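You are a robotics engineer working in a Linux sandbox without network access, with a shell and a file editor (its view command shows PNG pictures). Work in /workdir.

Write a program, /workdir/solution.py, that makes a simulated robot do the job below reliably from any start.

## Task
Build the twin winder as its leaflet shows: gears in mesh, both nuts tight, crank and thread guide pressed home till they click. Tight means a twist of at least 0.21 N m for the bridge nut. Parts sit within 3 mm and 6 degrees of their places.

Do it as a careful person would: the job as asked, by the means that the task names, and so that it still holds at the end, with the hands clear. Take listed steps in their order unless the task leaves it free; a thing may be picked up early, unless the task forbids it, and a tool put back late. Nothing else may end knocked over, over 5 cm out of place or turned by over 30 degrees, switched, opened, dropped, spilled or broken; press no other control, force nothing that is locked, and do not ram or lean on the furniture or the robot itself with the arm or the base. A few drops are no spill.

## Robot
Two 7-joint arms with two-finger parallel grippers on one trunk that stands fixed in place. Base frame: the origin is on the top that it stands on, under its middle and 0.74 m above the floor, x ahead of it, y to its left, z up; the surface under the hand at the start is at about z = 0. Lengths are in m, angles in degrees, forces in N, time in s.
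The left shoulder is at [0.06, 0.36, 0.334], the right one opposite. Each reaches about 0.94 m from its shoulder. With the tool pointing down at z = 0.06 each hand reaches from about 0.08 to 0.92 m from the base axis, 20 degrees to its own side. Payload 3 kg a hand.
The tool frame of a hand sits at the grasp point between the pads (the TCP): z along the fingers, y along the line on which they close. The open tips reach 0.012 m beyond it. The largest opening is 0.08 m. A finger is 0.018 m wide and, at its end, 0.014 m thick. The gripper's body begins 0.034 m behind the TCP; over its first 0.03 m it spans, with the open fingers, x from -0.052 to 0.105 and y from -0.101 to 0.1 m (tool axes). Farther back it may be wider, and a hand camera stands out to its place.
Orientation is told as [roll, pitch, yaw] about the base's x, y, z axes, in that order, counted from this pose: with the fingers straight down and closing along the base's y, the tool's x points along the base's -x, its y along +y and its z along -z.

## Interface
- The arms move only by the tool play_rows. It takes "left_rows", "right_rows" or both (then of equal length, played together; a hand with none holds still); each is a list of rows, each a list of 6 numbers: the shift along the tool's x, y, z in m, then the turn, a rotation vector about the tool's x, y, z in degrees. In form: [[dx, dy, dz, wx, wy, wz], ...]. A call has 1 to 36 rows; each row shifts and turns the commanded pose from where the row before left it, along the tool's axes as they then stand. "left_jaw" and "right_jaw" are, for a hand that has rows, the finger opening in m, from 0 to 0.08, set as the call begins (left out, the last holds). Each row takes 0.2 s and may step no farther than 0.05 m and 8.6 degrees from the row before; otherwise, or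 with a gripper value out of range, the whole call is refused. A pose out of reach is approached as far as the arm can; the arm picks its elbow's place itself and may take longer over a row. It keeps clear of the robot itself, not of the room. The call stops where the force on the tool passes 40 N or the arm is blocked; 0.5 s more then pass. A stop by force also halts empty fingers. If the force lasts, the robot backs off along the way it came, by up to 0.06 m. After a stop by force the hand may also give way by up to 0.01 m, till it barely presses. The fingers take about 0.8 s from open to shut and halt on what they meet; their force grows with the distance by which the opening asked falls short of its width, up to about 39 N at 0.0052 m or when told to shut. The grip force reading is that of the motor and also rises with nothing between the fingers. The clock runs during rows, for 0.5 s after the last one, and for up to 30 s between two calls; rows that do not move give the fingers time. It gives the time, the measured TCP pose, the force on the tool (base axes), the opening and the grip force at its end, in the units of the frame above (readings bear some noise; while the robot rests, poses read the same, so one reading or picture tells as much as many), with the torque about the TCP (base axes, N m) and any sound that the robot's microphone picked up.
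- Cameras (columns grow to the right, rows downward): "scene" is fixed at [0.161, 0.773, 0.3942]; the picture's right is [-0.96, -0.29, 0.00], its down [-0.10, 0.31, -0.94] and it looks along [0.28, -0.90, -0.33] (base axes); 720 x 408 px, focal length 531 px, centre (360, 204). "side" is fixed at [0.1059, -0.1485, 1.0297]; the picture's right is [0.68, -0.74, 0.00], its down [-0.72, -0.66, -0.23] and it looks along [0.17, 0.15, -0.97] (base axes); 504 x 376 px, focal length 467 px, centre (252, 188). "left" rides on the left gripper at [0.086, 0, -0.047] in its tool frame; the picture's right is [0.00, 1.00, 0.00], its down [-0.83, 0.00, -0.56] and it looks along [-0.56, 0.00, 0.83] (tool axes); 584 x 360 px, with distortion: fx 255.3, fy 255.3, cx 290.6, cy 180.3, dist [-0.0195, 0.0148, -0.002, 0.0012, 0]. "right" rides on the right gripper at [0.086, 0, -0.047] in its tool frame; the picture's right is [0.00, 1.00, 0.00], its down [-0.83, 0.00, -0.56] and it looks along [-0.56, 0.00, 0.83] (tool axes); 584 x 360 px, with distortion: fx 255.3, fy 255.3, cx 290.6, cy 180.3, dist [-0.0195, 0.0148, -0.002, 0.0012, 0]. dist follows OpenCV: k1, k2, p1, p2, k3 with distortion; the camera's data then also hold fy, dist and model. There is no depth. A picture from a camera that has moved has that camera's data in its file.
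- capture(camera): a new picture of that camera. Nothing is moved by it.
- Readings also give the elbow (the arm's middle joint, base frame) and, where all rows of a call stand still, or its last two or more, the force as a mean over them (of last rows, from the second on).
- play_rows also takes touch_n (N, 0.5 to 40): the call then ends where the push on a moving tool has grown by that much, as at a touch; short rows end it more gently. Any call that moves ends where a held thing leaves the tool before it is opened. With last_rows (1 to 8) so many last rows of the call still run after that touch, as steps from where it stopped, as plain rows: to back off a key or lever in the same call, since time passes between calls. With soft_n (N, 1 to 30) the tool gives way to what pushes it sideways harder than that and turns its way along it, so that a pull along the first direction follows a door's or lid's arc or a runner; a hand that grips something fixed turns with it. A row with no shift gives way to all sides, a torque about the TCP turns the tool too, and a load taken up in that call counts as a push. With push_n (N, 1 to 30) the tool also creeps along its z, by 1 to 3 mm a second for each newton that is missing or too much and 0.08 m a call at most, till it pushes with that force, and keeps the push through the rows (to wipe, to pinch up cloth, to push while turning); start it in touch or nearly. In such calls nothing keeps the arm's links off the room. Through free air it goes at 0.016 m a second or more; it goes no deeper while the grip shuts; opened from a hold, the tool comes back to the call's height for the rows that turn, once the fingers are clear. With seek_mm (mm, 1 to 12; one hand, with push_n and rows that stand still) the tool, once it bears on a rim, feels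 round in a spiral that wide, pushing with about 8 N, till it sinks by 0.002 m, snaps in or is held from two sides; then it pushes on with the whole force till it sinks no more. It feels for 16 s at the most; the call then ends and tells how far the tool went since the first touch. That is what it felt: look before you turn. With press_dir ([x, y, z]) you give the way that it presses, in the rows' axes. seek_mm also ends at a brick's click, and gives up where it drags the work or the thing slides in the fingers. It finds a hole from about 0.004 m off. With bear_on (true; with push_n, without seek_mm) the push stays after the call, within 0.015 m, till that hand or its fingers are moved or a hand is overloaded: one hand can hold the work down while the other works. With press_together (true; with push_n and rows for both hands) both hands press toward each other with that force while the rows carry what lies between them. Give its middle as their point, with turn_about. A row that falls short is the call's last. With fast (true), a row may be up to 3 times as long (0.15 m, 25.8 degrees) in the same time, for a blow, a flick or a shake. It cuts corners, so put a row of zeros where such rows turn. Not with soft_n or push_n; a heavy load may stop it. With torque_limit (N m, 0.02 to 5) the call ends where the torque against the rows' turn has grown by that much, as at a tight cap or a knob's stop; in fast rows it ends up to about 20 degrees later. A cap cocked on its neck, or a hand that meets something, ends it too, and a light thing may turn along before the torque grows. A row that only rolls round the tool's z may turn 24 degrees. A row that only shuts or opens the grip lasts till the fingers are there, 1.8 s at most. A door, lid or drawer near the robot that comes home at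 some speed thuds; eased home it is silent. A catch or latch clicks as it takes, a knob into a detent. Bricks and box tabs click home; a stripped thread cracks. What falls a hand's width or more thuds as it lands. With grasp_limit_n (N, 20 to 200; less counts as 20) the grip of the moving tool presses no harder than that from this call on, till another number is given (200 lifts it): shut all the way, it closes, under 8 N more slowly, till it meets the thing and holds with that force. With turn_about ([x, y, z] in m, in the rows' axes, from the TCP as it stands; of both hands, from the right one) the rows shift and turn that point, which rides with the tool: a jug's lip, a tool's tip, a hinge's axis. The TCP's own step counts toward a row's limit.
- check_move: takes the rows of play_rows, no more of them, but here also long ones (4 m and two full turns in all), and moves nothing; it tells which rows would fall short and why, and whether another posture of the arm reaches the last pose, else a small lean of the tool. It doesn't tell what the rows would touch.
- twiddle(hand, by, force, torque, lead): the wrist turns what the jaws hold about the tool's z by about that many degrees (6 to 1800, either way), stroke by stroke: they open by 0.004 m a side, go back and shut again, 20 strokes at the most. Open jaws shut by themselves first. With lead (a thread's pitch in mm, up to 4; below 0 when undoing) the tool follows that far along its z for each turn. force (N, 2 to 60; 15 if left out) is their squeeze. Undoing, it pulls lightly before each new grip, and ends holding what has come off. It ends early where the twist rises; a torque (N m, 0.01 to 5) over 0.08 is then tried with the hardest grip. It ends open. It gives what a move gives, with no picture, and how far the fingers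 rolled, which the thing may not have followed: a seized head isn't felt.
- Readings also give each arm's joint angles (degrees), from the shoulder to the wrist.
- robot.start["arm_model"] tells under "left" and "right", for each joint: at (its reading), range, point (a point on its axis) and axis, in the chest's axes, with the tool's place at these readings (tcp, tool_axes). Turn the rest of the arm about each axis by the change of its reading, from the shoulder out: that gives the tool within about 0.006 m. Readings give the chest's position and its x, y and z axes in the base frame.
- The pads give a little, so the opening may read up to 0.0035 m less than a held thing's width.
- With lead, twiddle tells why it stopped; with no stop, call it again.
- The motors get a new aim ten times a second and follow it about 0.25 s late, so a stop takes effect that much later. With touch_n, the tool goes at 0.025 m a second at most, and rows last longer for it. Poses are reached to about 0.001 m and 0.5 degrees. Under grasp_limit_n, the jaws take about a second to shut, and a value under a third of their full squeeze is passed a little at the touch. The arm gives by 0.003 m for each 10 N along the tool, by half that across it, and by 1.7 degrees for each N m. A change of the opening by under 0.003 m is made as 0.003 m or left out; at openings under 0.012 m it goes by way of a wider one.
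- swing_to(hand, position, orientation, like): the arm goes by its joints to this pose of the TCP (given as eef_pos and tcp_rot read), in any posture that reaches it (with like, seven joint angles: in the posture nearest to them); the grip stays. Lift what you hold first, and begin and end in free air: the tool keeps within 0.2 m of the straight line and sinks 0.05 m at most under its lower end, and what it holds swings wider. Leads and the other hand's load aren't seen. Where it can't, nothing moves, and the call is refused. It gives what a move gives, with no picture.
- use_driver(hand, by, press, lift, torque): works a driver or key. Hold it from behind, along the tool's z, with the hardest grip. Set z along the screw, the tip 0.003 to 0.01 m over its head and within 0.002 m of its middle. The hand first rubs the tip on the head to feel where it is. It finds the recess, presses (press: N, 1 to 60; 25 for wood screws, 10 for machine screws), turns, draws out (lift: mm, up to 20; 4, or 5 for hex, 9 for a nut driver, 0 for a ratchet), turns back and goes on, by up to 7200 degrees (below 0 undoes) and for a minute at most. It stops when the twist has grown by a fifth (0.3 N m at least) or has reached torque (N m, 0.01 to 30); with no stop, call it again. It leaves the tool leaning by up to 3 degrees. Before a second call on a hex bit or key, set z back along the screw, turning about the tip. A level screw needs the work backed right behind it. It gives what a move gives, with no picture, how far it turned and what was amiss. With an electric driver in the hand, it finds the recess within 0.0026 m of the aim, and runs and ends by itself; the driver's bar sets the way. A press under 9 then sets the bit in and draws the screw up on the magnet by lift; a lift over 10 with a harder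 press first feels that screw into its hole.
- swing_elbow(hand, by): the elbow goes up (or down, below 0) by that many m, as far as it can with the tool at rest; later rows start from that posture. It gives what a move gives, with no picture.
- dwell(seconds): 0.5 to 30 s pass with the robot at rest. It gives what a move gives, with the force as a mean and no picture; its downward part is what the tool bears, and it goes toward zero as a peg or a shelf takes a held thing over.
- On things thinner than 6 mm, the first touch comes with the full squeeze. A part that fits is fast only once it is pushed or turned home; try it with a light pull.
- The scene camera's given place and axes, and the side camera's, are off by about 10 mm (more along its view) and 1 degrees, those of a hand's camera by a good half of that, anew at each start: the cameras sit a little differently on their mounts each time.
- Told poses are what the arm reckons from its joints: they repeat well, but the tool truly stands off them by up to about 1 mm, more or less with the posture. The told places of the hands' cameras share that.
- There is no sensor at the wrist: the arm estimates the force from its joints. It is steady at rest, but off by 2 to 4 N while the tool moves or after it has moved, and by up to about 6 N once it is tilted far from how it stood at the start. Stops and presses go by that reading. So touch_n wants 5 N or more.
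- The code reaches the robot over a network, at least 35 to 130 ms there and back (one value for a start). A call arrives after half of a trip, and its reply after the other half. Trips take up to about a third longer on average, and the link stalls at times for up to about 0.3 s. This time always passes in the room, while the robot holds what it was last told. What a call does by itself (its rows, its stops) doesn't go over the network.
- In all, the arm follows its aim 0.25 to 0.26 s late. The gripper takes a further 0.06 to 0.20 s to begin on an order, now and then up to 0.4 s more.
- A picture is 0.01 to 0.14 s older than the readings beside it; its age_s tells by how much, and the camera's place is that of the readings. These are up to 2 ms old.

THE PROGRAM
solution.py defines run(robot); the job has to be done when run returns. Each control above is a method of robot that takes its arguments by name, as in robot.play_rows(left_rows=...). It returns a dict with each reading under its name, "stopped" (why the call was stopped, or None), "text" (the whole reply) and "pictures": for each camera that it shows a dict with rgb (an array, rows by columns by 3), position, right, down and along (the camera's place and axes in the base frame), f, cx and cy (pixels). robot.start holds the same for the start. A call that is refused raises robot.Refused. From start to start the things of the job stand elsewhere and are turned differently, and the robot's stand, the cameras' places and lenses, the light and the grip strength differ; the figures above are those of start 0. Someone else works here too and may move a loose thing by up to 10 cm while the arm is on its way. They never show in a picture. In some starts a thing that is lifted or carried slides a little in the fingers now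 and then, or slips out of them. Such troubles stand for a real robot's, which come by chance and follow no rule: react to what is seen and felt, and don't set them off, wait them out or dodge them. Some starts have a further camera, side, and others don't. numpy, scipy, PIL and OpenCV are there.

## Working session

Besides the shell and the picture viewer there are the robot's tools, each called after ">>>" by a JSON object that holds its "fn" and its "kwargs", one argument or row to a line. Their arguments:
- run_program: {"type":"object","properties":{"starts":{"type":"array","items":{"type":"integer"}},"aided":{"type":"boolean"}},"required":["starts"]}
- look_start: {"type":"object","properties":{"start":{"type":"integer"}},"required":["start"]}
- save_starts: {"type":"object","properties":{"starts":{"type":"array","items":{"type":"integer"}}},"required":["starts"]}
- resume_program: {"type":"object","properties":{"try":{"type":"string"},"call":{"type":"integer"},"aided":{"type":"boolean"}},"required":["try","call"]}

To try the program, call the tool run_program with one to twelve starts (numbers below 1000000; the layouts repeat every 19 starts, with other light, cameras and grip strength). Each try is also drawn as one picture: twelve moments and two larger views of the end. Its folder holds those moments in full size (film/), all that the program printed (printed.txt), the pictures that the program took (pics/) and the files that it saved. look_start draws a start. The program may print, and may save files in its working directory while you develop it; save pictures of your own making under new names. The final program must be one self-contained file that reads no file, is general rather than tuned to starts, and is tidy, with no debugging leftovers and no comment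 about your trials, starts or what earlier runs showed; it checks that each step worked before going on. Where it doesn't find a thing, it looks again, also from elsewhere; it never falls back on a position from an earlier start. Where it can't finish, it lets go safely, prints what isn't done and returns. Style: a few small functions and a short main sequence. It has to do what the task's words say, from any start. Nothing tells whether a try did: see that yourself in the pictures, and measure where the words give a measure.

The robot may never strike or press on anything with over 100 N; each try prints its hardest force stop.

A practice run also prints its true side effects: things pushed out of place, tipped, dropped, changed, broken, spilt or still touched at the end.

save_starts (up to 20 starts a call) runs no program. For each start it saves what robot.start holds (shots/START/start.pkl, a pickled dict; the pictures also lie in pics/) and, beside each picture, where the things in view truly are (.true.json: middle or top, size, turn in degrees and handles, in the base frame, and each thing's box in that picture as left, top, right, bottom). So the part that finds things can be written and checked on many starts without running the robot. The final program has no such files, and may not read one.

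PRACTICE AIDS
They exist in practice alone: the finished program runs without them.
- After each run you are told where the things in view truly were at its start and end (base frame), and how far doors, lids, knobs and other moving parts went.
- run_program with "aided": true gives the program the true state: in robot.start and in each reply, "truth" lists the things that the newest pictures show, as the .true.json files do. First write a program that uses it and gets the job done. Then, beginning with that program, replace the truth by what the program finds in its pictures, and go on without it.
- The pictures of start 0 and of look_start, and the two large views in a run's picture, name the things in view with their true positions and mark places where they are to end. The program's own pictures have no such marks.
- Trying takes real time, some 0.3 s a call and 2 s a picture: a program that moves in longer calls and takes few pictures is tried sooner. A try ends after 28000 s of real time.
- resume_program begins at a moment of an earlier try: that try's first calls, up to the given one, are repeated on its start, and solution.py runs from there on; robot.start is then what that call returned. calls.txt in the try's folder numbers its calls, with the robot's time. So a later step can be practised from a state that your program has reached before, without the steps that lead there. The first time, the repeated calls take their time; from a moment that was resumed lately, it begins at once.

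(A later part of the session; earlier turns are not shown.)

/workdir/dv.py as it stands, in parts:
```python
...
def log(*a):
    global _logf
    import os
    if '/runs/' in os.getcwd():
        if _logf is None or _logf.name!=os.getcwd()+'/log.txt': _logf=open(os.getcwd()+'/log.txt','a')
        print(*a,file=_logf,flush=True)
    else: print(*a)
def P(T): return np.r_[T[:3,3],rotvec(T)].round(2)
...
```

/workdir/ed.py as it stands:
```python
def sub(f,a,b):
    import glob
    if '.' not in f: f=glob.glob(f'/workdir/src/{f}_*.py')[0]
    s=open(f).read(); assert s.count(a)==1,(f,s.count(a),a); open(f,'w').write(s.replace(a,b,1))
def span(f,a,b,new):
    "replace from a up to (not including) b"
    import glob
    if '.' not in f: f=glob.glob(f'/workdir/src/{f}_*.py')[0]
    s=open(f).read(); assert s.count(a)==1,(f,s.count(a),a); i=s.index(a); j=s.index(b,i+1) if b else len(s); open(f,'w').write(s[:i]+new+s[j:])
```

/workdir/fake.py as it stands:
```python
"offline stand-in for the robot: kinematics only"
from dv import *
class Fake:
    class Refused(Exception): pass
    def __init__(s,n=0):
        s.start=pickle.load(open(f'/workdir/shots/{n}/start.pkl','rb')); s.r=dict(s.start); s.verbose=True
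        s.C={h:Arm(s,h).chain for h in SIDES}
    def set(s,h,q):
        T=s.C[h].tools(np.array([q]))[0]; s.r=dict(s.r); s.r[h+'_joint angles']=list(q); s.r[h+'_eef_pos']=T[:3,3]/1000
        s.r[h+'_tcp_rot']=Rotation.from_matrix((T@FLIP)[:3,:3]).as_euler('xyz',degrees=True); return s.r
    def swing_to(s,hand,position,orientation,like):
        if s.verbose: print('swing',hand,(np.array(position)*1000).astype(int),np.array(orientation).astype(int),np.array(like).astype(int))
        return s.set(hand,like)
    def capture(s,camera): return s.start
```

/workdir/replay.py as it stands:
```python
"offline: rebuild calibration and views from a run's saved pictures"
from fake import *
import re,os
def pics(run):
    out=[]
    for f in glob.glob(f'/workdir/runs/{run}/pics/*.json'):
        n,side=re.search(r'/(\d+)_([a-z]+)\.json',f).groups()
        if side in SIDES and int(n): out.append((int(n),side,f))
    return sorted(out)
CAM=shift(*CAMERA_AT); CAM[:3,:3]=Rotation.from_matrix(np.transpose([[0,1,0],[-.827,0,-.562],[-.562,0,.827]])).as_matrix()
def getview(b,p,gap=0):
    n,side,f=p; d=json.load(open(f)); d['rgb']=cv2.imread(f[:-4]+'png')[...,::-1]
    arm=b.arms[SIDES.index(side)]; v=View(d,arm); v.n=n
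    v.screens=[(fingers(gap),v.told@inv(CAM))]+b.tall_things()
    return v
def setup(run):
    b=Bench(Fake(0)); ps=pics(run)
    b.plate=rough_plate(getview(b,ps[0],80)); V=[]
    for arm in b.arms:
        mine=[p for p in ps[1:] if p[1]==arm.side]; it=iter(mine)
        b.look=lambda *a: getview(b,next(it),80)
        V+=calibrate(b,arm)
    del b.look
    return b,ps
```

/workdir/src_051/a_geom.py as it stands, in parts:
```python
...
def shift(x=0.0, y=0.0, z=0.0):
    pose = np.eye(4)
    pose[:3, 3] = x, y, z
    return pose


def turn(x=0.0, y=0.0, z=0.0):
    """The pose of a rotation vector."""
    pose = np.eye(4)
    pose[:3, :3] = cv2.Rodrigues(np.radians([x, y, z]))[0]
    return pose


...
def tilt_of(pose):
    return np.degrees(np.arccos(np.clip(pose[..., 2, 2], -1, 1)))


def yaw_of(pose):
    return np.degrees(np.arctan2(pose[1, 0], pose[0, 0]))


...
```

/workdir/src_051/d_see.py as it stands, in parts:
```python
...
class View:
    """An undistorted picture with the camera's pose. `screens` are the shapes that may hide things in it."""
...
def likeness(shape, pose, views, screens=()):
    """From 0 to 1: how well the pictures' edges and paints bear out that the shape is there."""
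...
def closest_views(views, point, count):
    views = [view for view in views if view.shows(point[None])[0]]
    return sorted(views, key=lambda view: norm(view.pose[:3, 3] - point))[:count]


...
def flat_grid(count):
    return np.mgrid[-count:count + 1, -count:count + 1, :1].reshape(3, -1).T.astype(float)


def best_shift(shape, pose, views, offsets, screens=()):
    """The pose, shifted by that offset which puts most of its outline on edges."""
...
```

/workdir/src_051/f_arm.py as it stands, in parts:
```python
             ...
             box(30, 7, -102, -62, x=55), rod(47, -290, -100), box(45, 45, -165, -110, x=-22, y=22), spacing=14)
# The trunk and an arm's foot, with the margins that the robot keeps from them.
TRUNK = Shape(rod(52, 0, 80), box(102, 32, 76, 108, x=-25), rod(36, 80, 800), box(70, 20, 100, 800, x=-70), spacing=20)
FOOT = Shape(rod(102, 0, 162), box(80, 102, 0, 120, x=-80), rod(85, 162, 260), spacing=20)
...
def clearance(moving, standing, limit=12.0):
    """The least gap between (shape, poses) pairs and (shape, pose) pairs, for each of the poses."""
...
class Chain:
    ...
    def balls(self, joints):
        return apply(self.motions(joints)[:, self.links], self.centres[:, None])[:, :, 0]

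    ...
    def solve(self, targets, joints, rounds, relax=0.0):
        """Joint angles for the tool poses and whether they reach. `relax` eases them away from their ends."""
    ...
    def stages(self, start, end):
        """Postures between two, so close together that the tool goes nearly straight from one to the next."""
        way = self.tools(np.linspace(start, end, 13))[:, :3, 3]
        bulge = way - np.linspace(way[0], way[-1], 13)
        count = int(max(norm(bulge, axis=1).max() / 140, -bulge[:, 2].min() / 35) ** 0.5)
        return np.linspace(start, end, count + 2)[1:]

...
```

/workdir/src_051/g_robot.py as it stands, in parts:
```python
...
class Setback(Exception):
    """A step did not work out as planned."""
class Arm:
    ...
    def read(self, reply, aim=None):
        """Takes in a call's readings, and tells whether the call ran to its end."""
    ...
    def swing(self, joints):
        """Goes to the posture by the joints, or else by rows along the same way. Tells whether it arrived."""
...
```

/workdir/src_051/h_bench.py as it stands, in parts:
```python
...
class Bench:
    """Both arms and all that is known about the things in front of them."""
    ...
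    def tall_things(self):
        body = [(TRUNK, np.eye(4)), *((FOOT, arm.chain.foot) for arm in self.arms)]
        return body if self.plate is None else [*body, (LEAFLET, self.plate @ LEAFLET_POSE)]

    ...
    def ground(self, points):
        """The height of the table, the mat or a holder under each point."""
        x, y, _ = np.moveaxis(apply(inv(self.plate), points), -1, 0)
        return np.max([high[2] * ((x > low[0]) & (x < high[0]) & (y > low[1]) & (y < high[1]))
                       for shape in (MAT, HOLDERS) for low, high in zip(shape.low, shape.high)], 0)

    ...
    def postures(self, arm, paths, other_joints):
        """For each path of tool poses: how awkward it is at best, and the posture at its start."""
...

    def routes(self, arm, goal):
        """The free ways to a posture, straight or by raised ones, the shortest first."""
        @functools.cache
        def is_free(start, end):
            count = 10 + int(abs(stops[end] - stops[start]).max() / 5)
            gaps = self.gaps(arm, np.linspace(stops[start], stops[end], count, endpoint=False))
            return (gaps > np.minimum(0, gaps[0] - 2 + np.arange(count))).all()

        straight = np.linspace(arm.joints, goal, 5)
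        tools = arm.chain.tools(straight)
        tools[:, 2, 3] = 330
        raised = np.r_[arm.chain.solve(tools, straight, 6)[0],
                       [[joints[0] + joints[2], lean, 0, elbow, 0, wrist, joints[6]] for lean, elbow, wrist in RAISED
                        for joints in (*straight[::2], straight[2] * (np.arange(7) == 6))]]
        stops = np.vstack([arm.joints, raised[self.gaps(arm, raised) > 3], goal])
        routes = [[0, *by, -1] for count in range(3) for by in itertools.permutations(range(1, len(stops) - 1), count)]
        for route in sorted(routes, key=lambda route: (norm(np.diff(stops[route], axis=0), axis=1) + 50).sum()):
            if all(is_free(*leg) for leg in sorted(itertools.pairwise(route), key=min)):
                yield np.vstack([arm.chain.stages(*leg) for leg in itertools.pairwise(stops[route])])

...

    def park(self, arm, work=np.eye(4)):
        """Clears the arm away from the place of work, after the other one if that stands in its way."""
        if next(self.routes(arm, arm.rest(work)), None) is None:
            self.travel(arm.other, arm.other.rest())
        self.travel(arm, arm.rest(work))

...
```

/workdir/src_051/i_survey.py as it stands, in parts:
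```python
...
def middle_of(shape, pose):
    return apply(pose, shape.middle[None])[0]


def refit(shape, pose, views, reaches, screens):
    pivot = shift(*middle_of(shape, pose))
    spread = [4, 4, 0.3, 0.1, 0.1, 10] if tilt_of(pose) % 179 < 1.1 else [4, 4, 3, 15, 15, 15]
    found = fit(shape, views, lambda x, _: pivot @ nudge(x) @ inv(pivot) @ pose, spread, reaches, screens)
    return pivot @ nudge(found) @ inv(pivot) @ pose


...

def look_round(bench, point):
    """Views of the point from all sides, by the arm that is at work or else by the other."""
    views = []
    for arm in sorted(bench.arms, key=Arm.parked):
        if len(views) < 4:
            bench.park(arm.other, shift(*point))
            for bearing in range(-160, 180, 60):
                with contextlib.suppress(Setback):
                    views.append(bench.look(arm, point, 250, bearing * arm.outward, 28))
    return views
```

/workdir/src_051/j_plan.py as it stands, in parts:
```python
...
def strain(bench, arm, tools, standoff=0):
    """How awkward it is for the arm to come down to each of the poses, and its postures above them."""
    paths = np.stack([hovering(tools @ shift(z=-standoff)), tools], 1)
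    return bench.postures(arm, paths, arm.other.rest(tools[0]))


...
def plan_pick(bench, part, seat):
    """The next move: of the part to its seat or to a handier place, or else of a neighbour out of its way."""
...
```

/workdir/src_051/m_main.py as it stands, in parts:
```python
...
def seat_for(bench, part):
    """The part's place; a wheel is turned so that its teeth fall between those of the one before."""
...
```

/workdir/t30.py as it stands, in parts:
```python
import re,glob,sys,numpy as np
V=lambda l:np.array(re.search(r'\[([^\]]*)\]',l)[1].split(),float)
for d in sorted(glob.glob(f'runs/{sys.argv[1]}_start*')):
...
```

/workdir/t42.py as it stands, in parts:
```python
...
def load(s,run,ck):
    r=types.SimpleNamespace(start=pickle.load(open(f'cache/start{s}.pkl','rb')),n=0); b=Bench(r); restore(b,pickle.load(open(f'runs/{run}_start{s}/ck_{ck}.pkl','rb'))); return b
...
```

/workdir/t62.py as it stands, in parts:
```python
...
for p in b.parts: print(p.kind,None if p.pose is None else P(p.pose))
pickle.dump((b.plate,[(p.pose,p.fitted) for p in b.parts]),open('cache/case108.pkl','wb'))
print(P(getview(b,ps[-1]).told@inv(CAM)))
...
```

```bash
cd /workdir && grep -l "NOWAY .* 0 " runs/0[45]*/log.txt; cat > e64.py <<'E'
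from ed import *
span('h','    def routes(self','    def park(','''    def is_free(self, arm, start, end, slack=0.0):
        """Whether the arm has room all the way between two postures, once it has left a tight start."""
        count = 10 + int(abs(end - start).max() / 5)
        gaps = self.gaps(arm, np.linspace(start, end, count, endpoint=False))
        return (gaps + slack > np.minimum(0, gaps[0] - 2 + np.arange(count))).all()

    def routes(self, arm, goal):
        """The free ways to a posture, straight or by raised ones, the shortest first."""
        straight = np.linspace(arm.joints, goal, 5)
        tools = arm.chain.tools(straight)
        tools[:, 2, 3] = 330
        raised = np.r_[arm.chain.solve(tools, straight, 6)[0],
                       [[joints[0] + joints[2], lean, 0, elbow, 0, wrist, joints[6]] for lean, elbow, wrist in RAISED
                        for joints in (*straight[::2], straight[2] * (np.arange(7) == 6))]]
        stops = np.vstack([arm.joints, raised[self.gaps(arm, raised) > 3], goal])
        is_free = functools.cache(lambda start, end: self.is_free(arm, stops[start], stops[end]))
        routes = [[0, *by, -1] for count in range(3) for by in itertools.permutations(range(1, len(stops) - 1), count)]
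        for route in sorted(routes, key=lambda route: (norm(np.diff(stops[route], axis=0), axis=1) + 50).sum()):
            if all(is_free(*leg) for leg in sorted(itertools.pairwise(route), key=min)):
                yield stops[route]

    def detours(self, arm, goal):
        """Free ways to a posture, found by growing trees of random legs from both ends till they meet."""
        random, trees = np.random.default_rng(round(arm.reply["time"])), ([[arm.joints]], [[goal]])
        for i in range(1500):
            near, far = trees[i % 2], trees[1 - i % 2]
            way = near[random.integers(len(near))]
            stop = np.clip(way[-1] + random.normal(0, 22, 7), *(arm.chain.range + [8, -8]).T)
            if self.gaps(arm, stop[None])[0] > 6 and self.is_free(arm, way[-1], stop):
                near.append([*way, stop])
                rest = min(far, key=lambda other: norm(other[-1] - stop))
                if self.is_free(arm, rest[-1], stop):
                    yield np.array([*way, stop, *rest[::-1]])[::-1 if i % 2 else 1]

    def follow(self, arm, route):
        """Tells whether the arm got to the route's end. It may stray into other postures, so each leg is checked."""
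        stops = np.vstack([arm.chain.stages(*leg) for leg in itertools.pairwise(route)])
        return all(self.is_free(arm, arm.joints, stop, 3) and arm.swing(stop) for stop in stops)

    def travel(self, arm, joints):
        for attempt in (1, 1, 2, 4):
            if abs(joints - arm.joints).max() < 1:
                return
            routes = [*itertools.islice(self.routes(arm, joints), attempt)]
            route = routes[-1] if routes else next(self.detours(arm, joints), None)
            if route is None:
                break
            if self.follow(arm, route):
                return
            log("NOWAY", arm.side, len(routes), arm.joints.round(), joints.round(), arm.other.joints.round())
        raise Setback(f"the {arm.side} arm found no way")

''')
E
PYTHONPATH=. python3 e64.py; cat > t63.py <<'E'
from fake import *
b=Bench(Fake(0)); b.plate,pp=pickle.load(open('cache/case108.pkl','rb'))
for p,(pose,f) in zip(b.parts,pp): p.pose,p.fitted=pose,f
cases=[('right',None,[0,-65,101,124,48,44,-34],[-77,-8,0,143,0,50,0]),
('right',[144,-33,-69,150,-34,44,-38],[-6,-56,100,115,52,68,92],[-80,-8,0,143,0,50,0]),
('left',[72,-30,1,163,6,55,-152],[74,-80,65,165,55,86,88],[-66,-8,0,143,0,50,0])]
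for side,q0,q1,qo in cases:
    arm=b.arms[SIDES.index(side)]
    arm.other.read(b.robot.set(arm.other.side,qo)); arm.read(b.robot.set(side,arm.rest() if q0 is None else q0)); arm.gap=29
    print(side,b.gaps(arm,np.array([arm.joints,q1],float)),arm.chain.tools(np.array([q1],float))[0,:3,3], arm.chain.balls(np.array([q1],float))[0,[7,9,11,14,15]].round())
    for seed in range(4):
        arm.reply=dict(arm.reply,time=seed); t=time.time(); r=next(b.detours(arm,np.array(q1,float)),None)
        print(round(time.time()-t,1),None if r is None else np.c_[r,arm.chain.tools(r)[:,:3,3]].astype(int))
E
python3 t63.py
```

```text
runs/049_start89/log.txt
runs/052_start108/log.txt
right [7.   5.98] [-19.3  208.68 181.82] [[-210. -269.  502.]
 [-273. -187.  452.]
 [-236.  -52.  380.]
 [-130.   79.  328.]
 [-135.  152.  390.]]
0.5 [[ -70   -8    0  143    0   50    0  210 -770  231]
 [ -67  -10   14  145  -11   57   28  271 -696  230]
 [ -93  -25    4  119   26   47   35  117 -886  610]
 [ -93  -28   -9  120   35   41   25  -33 -872  653]
 [-121  -24  -16   78   56   33    6 -270 -603 1052]
 [  30  -60   62   63   34   48    5 -559  -71  824]
 [  27  -91   71   69  119   37   -6 -773 -124  470]
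 [   9  -72  113   92   94   14  -13 -470  204  204]
 [   0  -65  101  124   48   44  -34  -19  208  181]]
0.3 [[ -70   -8    0  143    0   50    0  210 -770  231]
 [ -62   10    7  114   19   59  -11  428 -807  277]
 [   1  -41   64   58   81   77  -57 -331  155  837]
 [  17  -60   65   97   67   58  -48 -278  204  608]
 [   0  -65  101  124   48   44  -34  -19  208  181]]
0.4 [[ -70   -8    0  143    0   50    0  210 -770  231]
 [ -65  -19   -9   89   39   75   -7  276 -800  792]
 [ -49  -22    5   63   29   58  -34  369 -539 1065]
 [  14   26  156   77   62   48  -42 -321 -267 1040]
 [  24   -2  156  100   39   62 -102 -568 -465  488]
 [  30  -14  133   93   60   75  -80 -606 -378  470]
 [  20  -50  105  101   54   51  -53 -468   87  268]
 [   0  -65  101  124   48   44  -34  -19  208  181]]
1.5 [[ -70   -8    0  143    0   50    0  210 -770  231]
 [ -25  -64    9  130   -9   45  -44  354 -419  778]
 [  -9  -53  -26  131  -31   61  -89  308 -686  595]
 [ -15  -35  -44  134  -33   73  -84  200 -767  384]
 [ -21  -38  -26  122   13   96  -36  303 -595  540]
 [ -23  -16  -25   73    1  100  -61  315 -718  768]
 [ -37  -13  -10   41   52  100  -68  343 -451 1022]
 [  30    3  116   49   48   32  -68 -332  -83 1104]
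 [  53  -28  156   67   34    6  -64 -616 -826  673]
 [  50  -42  136   61   30   12  -29 -736 -690  594]
 [  56  -32  133   79   40   30  -22 -697 -650  496]
 [   0  -65  101  124   48   44  -34  -19  208  181]]
right [7.   4.48] [-66.9  194.17 190.55] [[-169. -245.  544.]
 [-241. -161.  514.]
 [-219.  -17.  453.]
 [-125.  120.  395.]
 [-102.  205.  433.]]
0.1 [[ 144  -33  -69  150  -34   44  -38  134   59  228]
 [ 116  -49  -80  143  -24   66  -40  340  -93  226]
 [  90  -63  -90  117   13   56  -33  635 -363  363]
 [ 112  -77  -50   88   -1   76  -32  547 -312  756]
 [  38  -51   86  106   27   39  105 -445   87  449]
 [  -6  -56  100  115   52   68   92  -66  194  190]]
0.2 [[ 144  -33  -69  150  -34   44  -38  134   59  228]
 [ 133  -19  -68  143  -51   38  -37  273   81  247]
 [ 129  -38  -75  122  -51   13  -61  473  114  515]
 [ 130  -73  -50  126  -38   -9  -21  396  -54  818]
 [   6  -74   88  107   63   59   98 -207  243  277]
 [  -6  -56  100  115   52   68   92  -66  194  190]]
0.3 [[ 144  -33  -69  150  -34   44  -38  134   59  228]
 [ 148  -44  -78   96    5   69  -45  394  131  560]
 [ 145  -32  -91   99  -14   87  -41  461   17  407]
 [ 156  -35  -77   73  -24   70  -68  476  127  702]
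 [  14  -41  104   92   58   75   72 -476   58  344]
 [  -6  -56  100  115   52   68   92  -66  194  190]]
0.2 [[ 144  -33  -69  150  -34   44  -38  134   59  228]
 [  93   -7  -45  121  -55   26  -37  495  100  451]
 [ 110  -45  -31  121  -30   24  -55  257   70  774]
 [  83  -32  -14   95  -45   23  -67  283    6  977]
 [  47  -19  156   58   38   30   61 -585 -753  800]
 [  44  -33  135   52   34   36   96 -710 -611  707]
 [  50  -23  132   70   44   54  103 -661 -599  613]
 [  -6  -56  100  115   52   68   92  -66  194  190]]
left [7. 7.] [-120.22  155.58  232.91] [[-121.  635.  374.]
 [-167.  570.  457.]
 [-126.  418.  452.]
 [-153.  244.  437.]
 [-156.  157.  475.]]
0.1 [[  72  -30    1  163    6   55 -152  140   61  230]
 [  57  -39  -24  166   -4   62 -157  266  182  238]
 [  73  -65   36  166   64  101   61 -164  187  310]
 [  74  -80   65  165   55   86   88 -120  155  232]]
0.3 [[  72  -30    1  163    6   55 -152  140   61  230]
 [  65  -28    7  141  -18   59 -162  233  -29  393]
 [  79    4  -26   87   -4  115 -184  355  -14  493]
 [  59   -9  -19   33   63  100 -200  130   90 1056]
 [  74  -88   64   88   46   55   52 -635  508  546]
 [  72  -87   60  124   28   68   78 -372  169  507]
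 [  67  -51   87  105   13   82   78 -466  227  370]
 [  74  -80   65  165   55   86   88 -120  155  232]]
0.1 [[  72  -30    1  163    6   55 -152  140   61  230]
 [  76  -41   -8  109   45   80 -159   88    6  779]
 [ 107  -56   -4   90   40   81 -168  -50  263  962]
 [  91  -73   52  166   48   78   70 -158  184  271]
 [  74  -80   65  165   55   86   88 -120  155  232]]
0.3 [[  72  -30    1  163    6   55 -152  140   61  230]
 [  48  -38   11  157   27   50 -151  217   20  329]
 [  59  -74   12  136   43    5 -171   77  158  889]
 [  43  -91   16  159   47   19 -135  146  141  709]
 [  68  -91   -1  166   35   15 -134  173  145  669]
 [  91  -86   38  161    5   55   70  -94  112  489]
 [  94  -82   57  166   52   58   96 -197  142  336]
 [ 106  -91   57  151   66   35  111 -358  297  526]
 [  74  -80   65  165   55   86   88 -120  155  232]]
```

```bash
cd /workdir && PYTHONPATH=. python3 - <<'E'
from ed import *
sub('f','box(70, 20, 100, 800, x=-70), spacing=20)','box(250, 20, 100, 800, x=-250),\n              spacing=20)')
sub('f',"# The trunk and an arm's foot, with the margins that the robot keeps from them.","# The trunk and an arm's foot, with the margins that the robot keeps from them. No arm reaches across behind the trunk.")
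E
cat > t64.py <<'E'
from fake import *
import dv
b=Bench(Fake(0)); b.robot.verbose=False; b.plate,pp=pickle.load(open('cache/case108.pkl','rb'))
for p,(pose,f) in zip(b.parts,pp): p.pose,p.fitted=pose,f
rng=np.random.default_rng(int(sys.argv[1]))
def trial(part):
    for a in b.arms: a.read(b.robot.set(a.side,np.r_[-70,REST[1:]])); a.gap=25
    t=time.time(); part.tried=[]
    for k in range(6):
        plan=plan_pick(b,part,seat_for(b,part))
        if plan is None: print('NOPLAN',part.kind,P(part.pose)); return
        _,arm,grasp,joints,goal=plan
        b.park(arm.other,part.pose)
        if next(b.routes(arm,joints),None) is not None: print('   ok',k,round(time.time()-t)); return
        print('   NOROUTE',arm.chain.tools(joints[None])[0,:3,3]); part.tried+=3*[(arm,part.pose@grasp.tool)]
idler=b.parts[5]; base=idler.pose.copy()
if sys.argv[1]=='0': trial(idler)
for i in range(22):
    while True:
        x,y=rng.uniform(-30,90),rng.uniform(60,250)
        if np.hypot(x,y)>85 and np.hypot(x-60,y-360)>130: break
    idler.pose=shift(x,y)@turn(z=rng.uniform(0,360))@(shift(*-middle_of(idler.shape,base)[:2])@base if i%2 else np.eye(4))
    trial(idler)
E
(OMP_NUM_THREADS=1 timeout 560 python3 t64.py 0 > /tmp/o0 2>&1 &  OMP_NUM_THREADS=1 timeout 560 python3 t64.py 1 > /tmp/o1 2>&1; wait); cat /tmp/o0 /tmp/o1 | sed 's/plan idler gear//' | tr '\n' '~' | sed 's/~   / => /g' | tr '~' '\n' | cut -c1-170
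```

```text
 [ 26. 203.   2.] 37 mat 0 36.3 left slant 39 39 at [-1.  1. 52.] 22 [  90  -30   43  168    6   72 -129] => NOROUTE [-23.66 196.24 175.  ]
NOPLAN idler gear [ 26.2  202.8    2.09 -51.57   4.37 150.47]
 [ 46. 111.   0.] 0 seat 0 5.3 right slant 22 22 at [ 1.  1. 39.] 29 [   9   51   80  125  -36   68 -110] => ok 0 1
 [-18. 203.   2.] 37 mat 0 31.7 left slant 34 34 at [-2.  1. 38.] 29 [ 100  -27   29  168    9   71 -143] => NOROUTE [-47.33 201.53 175.  ]
 [-18. 203.   2.] 37 mat 0 43.7 left slant 34 34 at [-2.  1. 38.] 29 [ 100  -27   29  168    9   71 -143] => NOROUTE [-47.33 201.53 175.  ]
 [-18. 203.   2.] 37 mat 0 38.4 left slant 53 53 at [-8. -0. 33.] 29 [115 -17 -29 166  17  76  27] => NOROUTE [-11.05 187.22 175.  ]
 [-18. 203.   2.] 37 mat 0 43.0 right slant 45 45 at [-7.  0. 18.] 52 [  14   50   67  131 -121    8 -127] => ok 3 24
 [ 43. 199.   0.] 0 seat 0 6.9 right slant 30 30 at [-0.  1. 39.] 29 [  6  46  73 137 -75  20  15] => ok 0 1
 [ 97. 211.   2.] 37 mat 0 21.7 right slant 37 37 at [-3.  1. 37.] 29 [  7  44  65 134 -86   8  -4] => ok 0 7
 [73. 66.  0.] 0 seat 0 4.9 right slant 22 22 at [-1.  1. 39.] 29 [ -8  53  87 139 -40  60 -91] => ok 0 1
NOPLAN idler gear [-24.01 224.25   2.09  -1.71  37.29  -6.87]
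 [  6. 140.   0.] 0 seat 0 10.7 left slant 7 7 at [ 0.  0. 39.] 29 [146 -20 -32 162 156 -29  24] => NOROUTE [  7.78 145.35 175.  ]
 [  6. 140.   0.] 0 seat 0 12.9 right slant 30 30 at [ 2. -0. 57.] 22 [  6  61  81 129 -39  55 -76] => ok 1 12
 [-27. 178.   2.] 37 seat 0 14.9 right slant 32 30 at [-1. -1. 52.] 22 [  8  64  78 129 -49  39  27] => ok 0 2
 [ 44. 133.   0.] 0 seat 0 7.6 right slant 30 30 at [ 1.  0. 39.] 29 [  41   15   41  129   22   53 -127] => ok 0 2
 [ 76. 181.   2.] 37 seat 0 8.6 right slant 18 37 at [-1. -1. 38.] 29 [   3   53   78  130  -58   42 -123] => ok 0 2
 [ 53. 134.   0.] 0 seat 0 5.0 right slant 22 22 at [ 1. -1. 39.] 29 [  4  55  81 128 -40  59 -85] => ok 0 2
 [ 55. 175.   2.] 37 seat 0 5.2 right slant 25 15 at [-1.  0. 39.] 29 [  -1   39   78  144  -74   21 -111] => ok 0 1
 [ 28. 229.   0.] 0 seat 0 9.1 right slant 37 37 at [ 1. -1. 38.] 29 [  48   25   30  121 -120  -10   86] => ok 0 4
 [ 10. 183.   2.] 37 seat 0 9.1 right slant 31 22 at [-1.  1. 39.] 29 [  0  51  77 142 -64  22 -99] => ok 0 2
 [ 41. 124.   0.] 0 seat 0 5.9 right slant 22 22 at [-0. -1. 39.] 29 [  14   50   78  121  -36   70 -115] => ok 0 2
 [64. 96.  2.] 37 seat 0 2.9 right slant 29 7 at [-0. -0. 39.] 29 [ 76  12   1 126  24  63  33] => ok 0 1
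 [-20. 218.   0.] 0 mat 0 30.2 left slant 52 52 at [ 5.  1. 39.] 29 [ 98 -17 -16 167  20  77  13] => NOROUTE [  0.94 189.3  175.  ]
 [-20. 218.   0.] 0 mat 0 30.4 right slant 52 52 at [ 5.  1. 52.] 22 [  13   58   66  127 -130    2 -118] => ok 1 40
NOPLAN idler gear [ 13.75 227.9    2.09 -57.    -5.69 169.67]
 [10. 89.  0.] 0 seat 0 5.3 left slant 15 15 at [ 0. -1. 39.] 29 [ 143  -17  -27  161  144  -24 -125] => NOROUTE [ 10.87  99.15 175.  ]
 [10. 89.  0.] 0 seat 0 12.9 left slant 22 22 at [ 1. -1. 41.] 29 [ 78 -15  46 160 155 -21 -95] => NOROUTE [  3.18 102.52 175.  ]
 [10. 89.  0.] 0 seat 0 14.6 left slant 22 22 at [-0. -1. 41.] 29 [ -36   27  140  165  146  -18 -168] => ok 2 10
 [ 81. 105.   2.] 37 air 0 12.0 right slant 45 82 at [-3. -0. 19.] 52 [ 64  11   7 132  45  64  38] => ok 0 4
 [19. 98.  0.] 0 seat 0 5.3 left slant 14 14 at [ 1.  1. 39.] 29 [ 141  -20  -30  162  146  -23 -141] => NOROUTE [ 20.81 108.08 175.  ]
 [19. 98.  0.] 0 seat 0 6.8 right slant 30 30 at [ 1.  0. 39.] 29 [  13   53   79  123  -31   72 -112] => ok 1 3
 [ 29. 106.   2.] 37 seat 0 4.0 right slant 30 7 at [-0. -0. 39.] 29 [  13   54   77  119  -31   72 -129] => ok 0 1
NOPLAN idler gear [-12.7  240.24   0.     0.     0.   112.26]
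 [ 11. 229.   2.] 37 seat 0 4.9 right slant 30 7 at [-0.  0. 39.] 29 [  7  55  75 133 -65  27   9] => ok 0 1
 [ 60. 162.   0.] 0 seat 0 5.2 right slant 14 14 at [-1. -0. 39.] 29 [  2  51  81 134 -57  45 -26] => ok 0 2
 [ 52. 126.   2.] 37 seat 0 5.4 right slant 32 7 at [-0.  0. 39.] 29 [-13  55  82 145 -43  33   0] => ok 0 1
 [-14. 137.   0.] 0 seat 0 8.2 left slant 14 14 at [ 1. -0. 39.] 29 [152 -28 -32 168 143 -25  30] => NOROUTE [ -8.33 145.61 175.  ]
 [-14. 137.   0.] 0 seat 0 11.0 left slant 22 22 at [ 1. -1. 41.] 29 [ -25   38  127  166  147  -25 -199] => ok 1 11
 [  3. 218.   2.] 37 seat 0 10.6 right slant 31 22 at [-1.  1. 52.] 22 [  68   21   12  118 -132  -23 -173] => NOROUTE [ 12.33 170.19 175.  ]
 [  3. 218.   2.] 37 seat 0 13.9 left slant 25 15 at [-2. -1. 41.] 29 [-12  67 110 169 -48  90 -93] => NOROUTE [ -5.82 179.69 175.  ]
 [  3. 218.   2.] 37 seat 0 18.5 left slant 31 22 at [-1.  1. 52.] 22 [ 147  -80  -81  170  -48   87 -193] => NOROUTE [ 12.33 170.19 175.  ]
 [  3. 218.   2.] 37 seat 0 22.6 right slant 31 22 at [-1.  1. 52.] 22 [  68   21   12  118 -132  -23 -173] => NOROUTE [ 12.33 170.19 175.  ]
 [  3. 218.   2.] 37 seat 0 25.9 left slant 25 15 at [-2. -1. 41.] 29 [-12  67 110 169 -48  90 -93] => NOROUTE [ -5.82 179.69 175.  ]
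 [  3. 218.   2.] 37 seat 0 30.5 left slant 31 22 at [-1.  1. 52.] 22 [ 147  -80  -81  170  -48   87 -193] => NOROUTE [ 12.33 170.19 175.  ]
 [ 85. 198.   0.] 0 seat 0 3.6 right slant 7 7 at [-0.  0. 39.] 29 [ 11  47  77 126 -58  50   4] => ok 0 1
 [17. 84.  2.] 37 seat 0 10.0 left slant 32 15 at [-0.  1. 52.] 22 [ 58 -66  83 164  42  63   7] => NOROUTE [-31.63  97.76 175.  ]
 [17. 84.  2.] 37 seat 0 21.4 left slant 28 15 at [-1.  0. 52.] 22 [ 62 -56  76 167  36  55  26] => NOROUTE [-29.31  98.48 175.  ]
 [17. 84.  2.] 37 seat 0 31.0 left slant 32 15 at [-0.  1. 52.] 22 [ 58 -66  83 164  42  63   7] => NOROUTE [-31.63  97.76 175.  ]
 [17. 84.  2.] 37 seat 0 42.4 left slant 28 15 at [-1.  0. 52.] 22 [ 62 -56  76 167  36  55  26] => NOROUTE [-29.31  98.48 175.  ]
 [17. 84.  2.] 37 mat 0 30.8 left slant 53 53 at [ 0. -0. 53.] 22 [134 -16   5 168 -52  66 -56] => NOROUTE [-38.69 113.01 175.  ]
 [17. 84.  2.] 37 mat 0 42.8 left slant 53 53 at [ 0. -0. 53.] 22 [134 -16   5 168 -52  66 -56] => NOROUTE [-38.69 113.01 175.  ]
 [32. 82.  0.] 0 seat 0 5.7 left slant 14 14 at [-1. -1. 39.] 29 [ 141  -17  -30  160  143  -24 -127] => NOROUTE [ 32.03  92.63 175.  ]
 [32. 82.  0.] 0 seat 0 7.4 right slant 30 30 at [-1. -0. 39.] 29 [  14   50   78  122  -30   76 -124] => ok 1 3
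 [ 74. 166.   2.] 37 mat 0 18.3 right slant 22 22 at [-3. -0. 38.] 29 [  1  52  79 136 -63  34 -10] => ok 0 15
 [-25. 160.   0.] 0 seat 0 11.7 left slant 37 37 at [ 2.  1. 38.] 29 [-116   71  -95  161   41   81  105] => ok 0 5
 [-17. 168.   2.] 37 mat 0 21.4 right slant 39 39 at [-3. -1. 37.] 29 [  44   29   36  121 -126  -20  -94] => NOROUTE [ -6.74 169.43 175.  ]
 [-17. 168.   2.] 37 mat 0 24.3 left slant 39 39 at [-2.  2. 50.] 22 [ 128  -17    0  162   -8   73 -146] => NOROUTE [-48.49 179.41 175.  ]
 [-17. 168.   2.] 37 mat 0 25.1 left slant 46 46 at [-3. -1. 49.] 22 [-31  62  97 168 -28  74  56] => NOROUTE [ -7.89 173.15 175.  ]
 [-17. 168.   2.] 37 mat 0 33.3 right slant 46 46 at [-3. -1. 49.] 22 [  23   42   57  125 -129   -8 -102] => ok 3 34
 [ 41. 109.   0.] 0 seat 0 5.4 left slant 14 14 at [-1.  1. 39.] 29 [ 135  -23  -30  165  147  -23 -147] => ok 0 1
 [ 27. 142.   2.] 37 seat 0 7.6 right slant 17 30 at [-1. -1. 39.] 29 [ 13  54  79 123 -42  60  16] => ok 0 1
 [-12. 216.   0.] 0 mat 0 23.4 right slant 38 38 at [ 1.  1. 39.] 29 [  50   26   32  121 -122  -14   88] => ok 0 19
 [65. 81.  2.] 37 seat 0 6.0 right slant 20 22 at [-1. -1. 39.] 29 [ 11  47  79 125 -36  70  -4] => ok 0 1
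 [ 73. 224.   0.] 0 seat 0 6.6 right slant 30 30 at [ 1. -0. 39.] 29 [ 12  37  65 134 -54  12  -1] => ok 0 1
 [ 41. 109.   2.] 37 seat 0 10.3 left slant 32 15 at [-2.  0. 41.] 29 [ 56 -59  78 166  34  63  19] => NOROUTE [ -1.29 109.23 175.  ]
 [ 41. 109.   2.] 37 seat 0 12.0 left slant 25 22 at [-2. -1. 54.] 22 [  75  -17   59  162  153  -25 -175] => NOROUTE [  1.21 129.48 175.  ]
 [ 41. 109.   2.] 37 seat 0 22.3 left slant 32 15 at [-2.  0. 41.] 29 [ 56 -59  78 166  34  63  19] => NOROUTE [ -1.29 109.23 175.  ]
 [ 41. 109.   2.] 37 seat 0 24.0 left slant 25 22 at [-2. -1. 54.] 22 [  75  -17   59  162  153  -25 -175] => NOROUTE [  1.21 129.48 175.  ]
 [ 41. 109.   2.] 37 seat 0 31.2 left slant 50 15 at [-2. -1. 56.] 22 [  7  32 127 169 -64  87 -40] => NOROUTE [-16.84 127.81 175.  ]
 [ 41. 109.   2.] 37 seat 0 34.3 left slant 32 15 at [-2.  0. 41.] 29 [ 56 -59  78 166  34  63  19] => NOROUTE [ -1.29 109.23 175.  ]
 [ 47. 197.   0.] 0 seat 0 6.6 right slant 30 30 at [ 1.  0. 39.] 29 [  2  55  76 135 -64  27 -12] => ok 0 1
 [-9. 92.  2.] 37 seat 0 4.3 right slant 37 0 at [ 0.  0. 39.] 29 [  10   59   79  123  -27   69 -119] => ok 0 1
 [-12. 152.   0.] 0 seat 0 13.0 left slant 37 37 at [-1. -1. 54.] 22 [107 -24  26 167 -15  63 -32] => NOROUTE [-36.7  148.54 175.  ]
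 [-12. 152.   0.] 0 seat 0 14.0 left slant 7 7 at [-0.  0. 45.] 29 [144 -19 -26 162 160 -28  22] => NOROUTE [ -9.85 156.55 175.  ]
 [-12. 152.   0.] 0 seat 0 18.1 left slant 7 7 at [ 0.  0. 55.] 22 [ -27   21  140  161  159  -29 -191] => NOROUTE [ -7.67 154.85 175.  ]
 [-12. 152.   0.] 0 seat 0 22.6 left slant 7 7 at [ 0.  0. 28.] 52 [ 151  -21  -38  161  160  -29 -192] => ok 3 21
 [ 36. 170.   2.] 37 seat 0 17.9 left slant 25 30 at [-3.  1. 41.] 29 [-24  43 129 170 -37  74  97] => NOROUTE [  2.35 159.67 175.  ]
 [ 36. 170.   2.] 37 seat 0 21.5 left slant 31 22 at [-1.  1. 52.] 22 [  99  -29   25  170   -3   64 -119] => NOROUTE [-12.03 162.37 175.  ]
 [ 36. 170.   2.] 37 seat 0 29.9 left slant 25 30 at [-3.  1. 41.] 29 [-24  43 129 170 -37  74  97] => NOROUTE [  2.35 159.67 175.  ]
 [ 36. 170.   2.] 37 seat 0 33.5 left slant 31 22 at [-1.  1. 52.] 22 [  99  -29   25  170   -3   64 -119] => NOROUTE [-12.03 162.37 175.  ]
 [ 36. 170.   2.] 37 seat 0 41.9 left slant 25 30 at [-3.  1. 41.] 29 [-24  43 129 170 -37  74  97] => NOROUTE [  2.35 159.67 175.  ]
 [ 36. 170.   2.] 37 mat 0 33.9 left slant 38 38 at [ 6.  8. 51.] 22 [ 121  -24   11  169  -20   67 -173] => NOROUTE [-24.91 163.5  175.  ]
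```

```bash
cd /workdir && cat > t65.py <<'E'
from fake import *
import re
b=Bench(Fake(0)); b.robot.verbose=False; b.plate,pp=pickle.load(open('cache/case108.pkl','rb'))
for p,(pose,f) in zip(b.parts,pp): p.pose,p.fitted=pose,f
L=(open('/tmp/o0').read()+open('/tmp/o1').read()).split('\n'); G=[]
for a,c in zip(L,L[1:]):
    if 'NOROUTE' in c:
        g=('left' if ' left ' in a else 'right',tuple(map(float,re.findall(r'\[([^\]]*)\]',a)[-1].split())))
        if g not in G: G.append(g)
pickle.dump(G,open('cache/noroute.pkl','wb'))
def usual(arm,q):
    T=arm.chain.tools(q); return (T[:,0,3]>-100)&(T[:,2,3]<520)&(tilt_of(T)>80)
def prm(arm,goal):
    straight=np.linspace(arm.joints,goal,3)
    q=np.clip(np.random.default_rng(0).normal(straight,25,(200,3,7)).reshape(-1,7),*(arm.chain.range+[8,-8]).T)
    q=q[usual(arm,q)]; q=q[b.gaps(arm,q)>3]
    stops=np.vstack([arm.joints,q,goal]); free=functools.cache(lambda s,e:b.is_free(arm,stops[s],stops[e]))
    routes=[[0,*by,-1] for count in range(3) for by in itertools.permutations(range(1,len(stops)-1),count)]
    for route in sorted(routes,key=lambda r:(norm(np.diff(stops[r],axis=0),axis=1)+50).sum()):
        if all(free(*leg) for leg in sorted(itertools.pairwise(route),key=min)): return stops[route]
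def rrt(arm,goal):
    random,trees=np.random.default_rng(0),([[arm.joints]],[[goal]])
    for i in range(2000):
        near,far=trees[i%2],trees[1-i%2]
        way=near[random.integers(len(near))]
        stop=np.clip(way[-1]+random.normal(0,22,7),*(arm.chain.range+[8,-8]).T)
        if usual(arm,stop[None])[0] and b.gaps(arm,stop[None])[0]>3 and b.is_free(arm,way[-1],stop):
            near.append([*way,stop]); rest=min(far,key=lambda o:norm(o[-1]-stop))
            if b.is_free(arm,rest[-1],stop): return np.array([*way,stop,*rest[::-1]])[::-1 if i%2 else 1]
for side,g in G[int(sys.argv[1])::2]:
    arm=b.arms[SIDES.index(side)]; g=np.array(g); T=arm.chain.tools(g[None])[0]
    for a in b.arms: a.read(b.robot.set(a.side,np.r_[-70,REST[1:]]))
    b.park(arm.other,T); arm.gap=25; out=[]
    for f in (prm,rrt):
        t=time.time(); r=f(arm,g)
        if r is not None:
            W=arm.chain.tools(np.vstack([np.linspace(*l,10) for l in itertools.pairwise(r)]))[:,:3,3]
        out.append((round(time.time()-t,1),None if r is None else (len(r)-2,int(W[:,0].min()),int(W[:,2].max()))))
    print(side,g.astype(int),b.gaps(arm,g[None]),out,flush=True)
E
(OMP_NUM_THREADS=1 timeout 560 python3 t65.py 0 > /tmp/p0 2>&1 &  OMP_NUM_THREADS=1 timeout 560 python3 t65.py 1 > /tmp/p1 2>&1; wait); cat /tmp/p0 /tmp/p1
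```

```text
left [  90  -30   43  168    6   72 -129] [7.] [(2.2, (1, -26, 358)), (1.1, (8, -26, 436))]
left [115 -17 -29 166  17  76  27] [-1.2] [(1.2, (1, -7, 261)), (2.5, (8, -91, 388))]
left [ 98 -17 -16 167  20  77  13] [-2.15] [(1.2, (1, 6, 231)), (1.0, (6, 6, 446))]
left [ 78 -15  46 160 155 -21 -95] [7.] [(0.9, (1, 5, 231)), (0.2, (4, 5, 231))]
left [152 -28 -32 168 143 -25  30] [7.] [(0.9, (1, -7, 253)), (0.6, (6, -65, 501))]
left [-12  67 110 169 -48  90 -93] [-6.54] [(1.3, None), (1.8, (5, -36, 464))]
left [ 58 -66  83 164  42  63   7] [0.73] [(10.6, (2, -45, 478)), (4.4, (7, -34, 416))]
left [134 -16   5 168 -52  66 -56] [7.] [(13.6, None), (2.3, (14, -99, 475))]
right [  44   29   36  121 -126  -20  -94] [7.] [(0.5, (1, 9, 476)), (0.0, (3, 9, 420))]
left [-31  62  97 168 -28  74  56] [-5.81] [(1.5, None), (0.1, (6, -7, 367))]
left [  75  -17   59  162  153  -25 -175] [5.18] [(0.6, (1, 0, 231)), (0.1, (3, 0, 248))]
left [107 -24  26 167 -15  63 -32] [1.52] [(7.0, (2, -40, 363)), (0.4, (7, -56, 477))]
left [ -27   21  140  161  159  -29 -191] [7.] [(0.6, (1, -9, 231)), (0.2, (3, -9, 390))]
left [  99  -29   25  170   -3   64 -119] [-3.4] [(5.4, (2, -56, 363)), (0.4, (8, -13, 455))]
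left [ 100  -27   29  168    9   71 -143] [4.89] [(6.7, (2, -85, 353)), (0.3, (7, -47, 436))]
left [146 -20 -32 162 156 -29  24] [6.39] [(0.8, (1, 4, 231)), (0.8, (6, -11, 503))]
left [ 143  -17  -27  161  144  -24 -125] [7.] [(0.7, (1, 11, 258)), (0.2, (5, 11, 360))]
left [ 141  -20  -30  162  146  -23 -141] [7.] [(0.7, (1, 22, 231)), (0.0, (1, 22, 237))]
right [  68   21   12  118 -132  -23 -173] [7.] [(0.4, (1, 29, 231)), (0.0, (3, 29, 428))]
left [ 147  -80  -81  170  -48   87 -193] [6.25] [(0.9, (1, 14, 260)), (0.1, (1, 14, 314))]
left [ 62 -56  76 167  36  55  26] [2.59] [(7.7, (2, -33, 353)), (4.2, (13, -92, 517))]
left [ 141  -17  -30  160  143  -24 -127] [7.] [(0.7, (1, 31, 258)), (0.1, (3, 2, 231))]
left [ 128  -17    0  162   -8   73 -146] [-8.94] [(7.3, None), (1.3, (6, -103, 506))]
left [ 56 -59  78 166  34  63  19] [-5.07] [(1.7, None), (1.1, (11, -83, 479))]
left [  7  32 127 169 -64  87 -40] [7.] [(6.5, None), (10.9, None)]
left [144 -19 -26 162 160 -28  22] [7.] [(0.7, (1, -15, 231)), (0.3, (5, -15, 299))]
left [-24  43 129 170 -37  74  97] [-3.34] [(1.4, None), (1.2, (8, -91, 511))]
left [ 121  -24   11  169  -20   67 -173] [7.] [(8.0, (2, -25, 340)), (0.4, (2, -49, 337))]
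```

```bash
cd /workdir && cat > e65.py <<'E'
from ed import *
span('h','    def routes(self','    def park(','''    def routes(self, arm, goal):
        """The free ways to a posture: straight or by raised ones, and else by scattered ones over the table."""
        straight = np.linspace(arm.joints, goal, 5)
        tools = arm.chain.tools(straight)
        tools[:, 2, 3] = 330
        raised = [[joints[0] + joints[2], lean, 0, elbow, 0, wrist, joints[6]] for lean, elbow, wrist in RAISED
                  for joints in (*straight[::2], straight[2] * (np.arange(7) == 6))]
        yield from self.routes_by(arm, np.r_[arm.chain.solve(tools, straight, 6)[0], raised], goal)
        scattered = np.random.default_rng(0).normal(np.tile(straight[::2], (200, 1)), 25)
        scattered = np.clip(scattered, *(arm.chain.range + [8, -8]).T)
        tools = arm.chain.tools(scattered)
        over_table = (tools[:, 0, 3] > -100) & (tools[:, 2, 3] < 520) & (tilt_of(tools) > 80)
        yield from self.routes_by(arm, scattered[over_table], goal)

    def routes_by(self, arm, postures, goal):
        """The free ways to a posture by up to two of these, the shortest first."""
        stops = np.vstack([arm.joints, postures[self.gaps(arm, postures) > 3], goal])
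        is_free = functools.cache(lambda start, end: self.is_free(arm, stops[start], stops[end]))
        routes = [[0, *by, -1] for count in range(3) for by in itertools.permutations(range(1, len(stops) - 1), count)]
        for route in sorted(routes, key=lambda route: (norm(np.diff(stops[route], axis=0), axis=1) + 50).sum()):
            if all(is_free(*leg) for leg in sorted(itertools.pairwise(route), key=min)):
                yield np.vstack([arm.chain.stages(*leg) for leg in itertools.pairwise(stops[route])])

    def follow(self, arm, route):
        """Tells whether the arm got to the route's end. It may stray into other postures, so each leg is checked."""
        return all(self.is_free(arm, arm.joints, stop, slack=3) and arm.swing(stop) for stop in route)

    def travel(self, arm, joints):
        for choice in (1, 1, 2, 4):
            routes = list(itertools.islice(self.routes(arm, joints), choice))
            if abs(joints - arm.joints).max() < 1 or routes and self.follow(arm, routes[-1]):
                return
            log("NOWAY", arm.side, len(routes), arm.joints.round(), joints.round(), arm.other.joints.round())
        raise Setback(f"the {arm.side} arm found no way")

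''')
sub('j','''    return bench.postures(arm, paths, arm.other.rest(tools[0]))
''','''    costs, joints = bench.postures(arm, paths, arm.other.rest(tools[0]))
    return np.where(clearance([(PALM, paths[:, 0])], bench.tall_things()) > 1, costs, np.inf), joints
''')
sub('i','''def look_round(bench''','''def follow_mat(bench, views):
    """If the views show the plate elsewhere, takes it that the mat has moved there with all that stands on it."""
    def score(plate):
        return likeness(PLATE, plate, views)

    views = closest_views(views, bench.plate[:3, 3], 6)
    plate = best_shift(PLATE, bench.plate, map(View.blurred, views), 4 * flat_grid(26))
    plate = refit(PLATE, plate, views, [12, 8, 5, 3, 2, 2], [])
    log("  mat", round(score(bench.plate), 2), round(score(plate), 2), P(inv(bench.plate) @ plate))
    if score(plate) > score(bench.plate) + 0.07:
        plate = shift(*plate[:2, 3]) @ turn(z=yaw_of(plate))
        for part in bench.parts:
            if part.pose is not None and bench.ground(part.pose[None, :3, 3])[0]:
                part.pose = plate @ inv(bench.plate) @ part.pose
        bench.plate = plate


def look_round(bench''')
E
PYTHONPATH=. python3 e65.py; cat > t66.py <<'E'
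from replay import *
for run in sys.argv[1:]:
    b,ps=setup(run); plate=b.plate; print(run,P(plate))
    ns=[p[0] for p in ps]; i=40; done=0
    while i<len(ps)-6 and done<7:
        if ns[i+5]-ns[i]<=13:
            b.plate=plate; t=time.time(); print(ns[i],end=''); follow_mat(b,[getview(b,p,20) for p in ps[i:i+6]]); i+=6; done+=1
        else: i+=1
E
(OMP_NUM_THREADS=1 python3 t66.py 051_start105 052_start105 051_start104 051_start114 > /tmp/p0 2>&1 &  OMP_NUM_THREADS=1 python3 t66.py 051_start110 051_start112 051_start106 051_start115 > /tmp/p1 2>&1; wait); cat /tmp/p0 /tmp/p1
```

```text
051_start105 [339.21 -19.97   0.     0.     0.     0.09]
293  mat 0.6 0.61 [-0.17 -0.45  0.08 -0.    0.01 -0.19]
307  mat 0.63 0.67 [-0.46 -0.41  0.01 -0.    0.01 -0.25]
493  mat 0.58 0.62 [-0.61  1.6  -0.09  0.02  0.03 -0.14]
632  mat 0.14 0.39 [ 8.63 57.49  0.04 -0.02  0.02 -0.38]
644  mat 0.13 0.37 [ 8.61 57.44  0.01 -0.03  0.02 -0.37]
656  mat 0.1 0.42 [ 8.67 57.63 -0.   -0.02  0.01 -0.37]
668  mat 0.14 0.45 [ 8.84 58.01 -0.    0.    0.   -0.4 ]
052_start105 [339.19 -20.     0.     0.     0.     0.21]
250  mat 0.53 0.58 [-0.4  -0.72  0.05  0.01  0.01 -0.35]
264  mat 0.63 0.68 [-0.44 -0.19  0.09  0.01  0.01 -0.37]
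354  mat 0.54 0.57 [-0.09 -0.56  0.11 -0.02 -0.03 -0.02]
398  mat 0.53 0.6 [-0.81  0.2   0.05  0.01  0.    0.05]
490  mat 0.49 0.55 [-0.92  2.16 -0.04  0.02  0.02 -0.23]
650  mat 0.15 0.39 [ 7.71 75.77 -0.04  0.01  0.01 -0.37]
705  mat 0.14 0.39 [ 7.67 75.41 -0.01  0.    0.03 -0.65]
051_start104 [339.75 -19.94   0.     0.     0.     0.39]
155  mat 0.56 0.6 [-0.36  0.23  0.03  0.02 -0.   -0.45]
261  mat 0.27 0.25 [102.86 -35.87  -0.01  -0.    -0.    -0.42]
451  mat 0.4 0.43 [-0.02  1.02  0.19  0.01 -0.02 -0.61]
477  mat 0.51 0.54 [-0.78  0.44 -0.08 -0.    0.   -0.46]
490  mat 0.21 0.49 [-1.89  2.96 -0.06  0.01  0.   -0.35]
051_start114 [339.41 -19.65   0.     0.     0.     0.25]
207  mat 0.0 0.0 [ 0.  0.  0.  0.  0. -0.]
228  mat 0.0 0.0 [ 0.  0.  0.  0.  0. -0.]
628  mat 0.33 0.4 [-0.95  1.05 -0.05  0.02  0.01 -0.03]
663  mat 0.33 0.37 [-0.54  0.94  0.22 -0.03 -0.02 -0.2 ]
051_start110 [339.25 -20.26   0.     0.     0.    -0.04]
200  mat 0.56 0.57 [ 0.1  -0.42  0.02 -0.01  0.04 -0.12]
278  mat 0.48 0.5 [-0.61 -0.68  0.02 -0.    0.   -0.27]
312  mat 0.61 0.61 [ 0.03 -0.02 -0.09 -0.01  0.04 -0.12]
429  mat 0.52 0.55 [-0.15  0.41 -0.03 -0.01  0.03  0.11]
497  mat 0.5 0.59 [-0.53  1.79  0.3  -0.01 -0.01 -0.22]
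051_start112 [290.02  30.04   0.     0.     0.     0.14]
204  mat 0.63 0.65 [-0.07 -0.01 -0.15  0.03  0.02 -0.22]
217  mat 0.66 0.67 [-0.07 -0.01 -0.03  0.02 -0.   -0.16]
229  mat 0.7 0.7 [ 0.02  0.04 -0.06 -0.02 -0.01 -0.13]
245  mat 0.53 0.54 [ 0.44  0.01 -0.13  0.    0.   -0.04]
351  mat 0.57 0.59 [-0.26  0.15  0.04  0.03  0.01 -0.  ]
522  mat 0.36 0.48 [-0.82  1.27  0.06  0.   -0.01 -0.24]
607  mat 0.42 0.43 [-0.34  0.25 -0.01  0.02 -0.   -0.28]
051_start106 [290.21 -70.5    0.     0.     0.     0.11]
185  mat 0.59 0.6 [-0.27 -0.   -0.1  -0.04 -0.   -0.18]
215  mat 0.74 0.74 [ 0.28 -0.07 -0.32 -0.02 -0.03 -0.21]
370  mat 0.52 0.53 [-0.05  0.09 -0.08 -0.01 -0.01  0.02]
564  mat 0.42 0.5 [-1.18  0.3  -0.02 -0.02  0.   -0.2 ]
694  mat 0.31 0.34 [-1.19  0.45 -0.01 -0.   -0.   -0.2 ]
051_start115 [289.75 -69.95   0.     0.     0.     0.07]
340  mat 0.61 0.62 [-0.16 -0.24  0.03  0.01 -0.01  0.01]
477  mat 0.28 0.32 [-1.88 -0.8   0.04 -0.01 -0.    0.26]
621  mat 0.4 0.41 [ 0.44  0.2  -0.05 -0.02 -0.    0.16]
```

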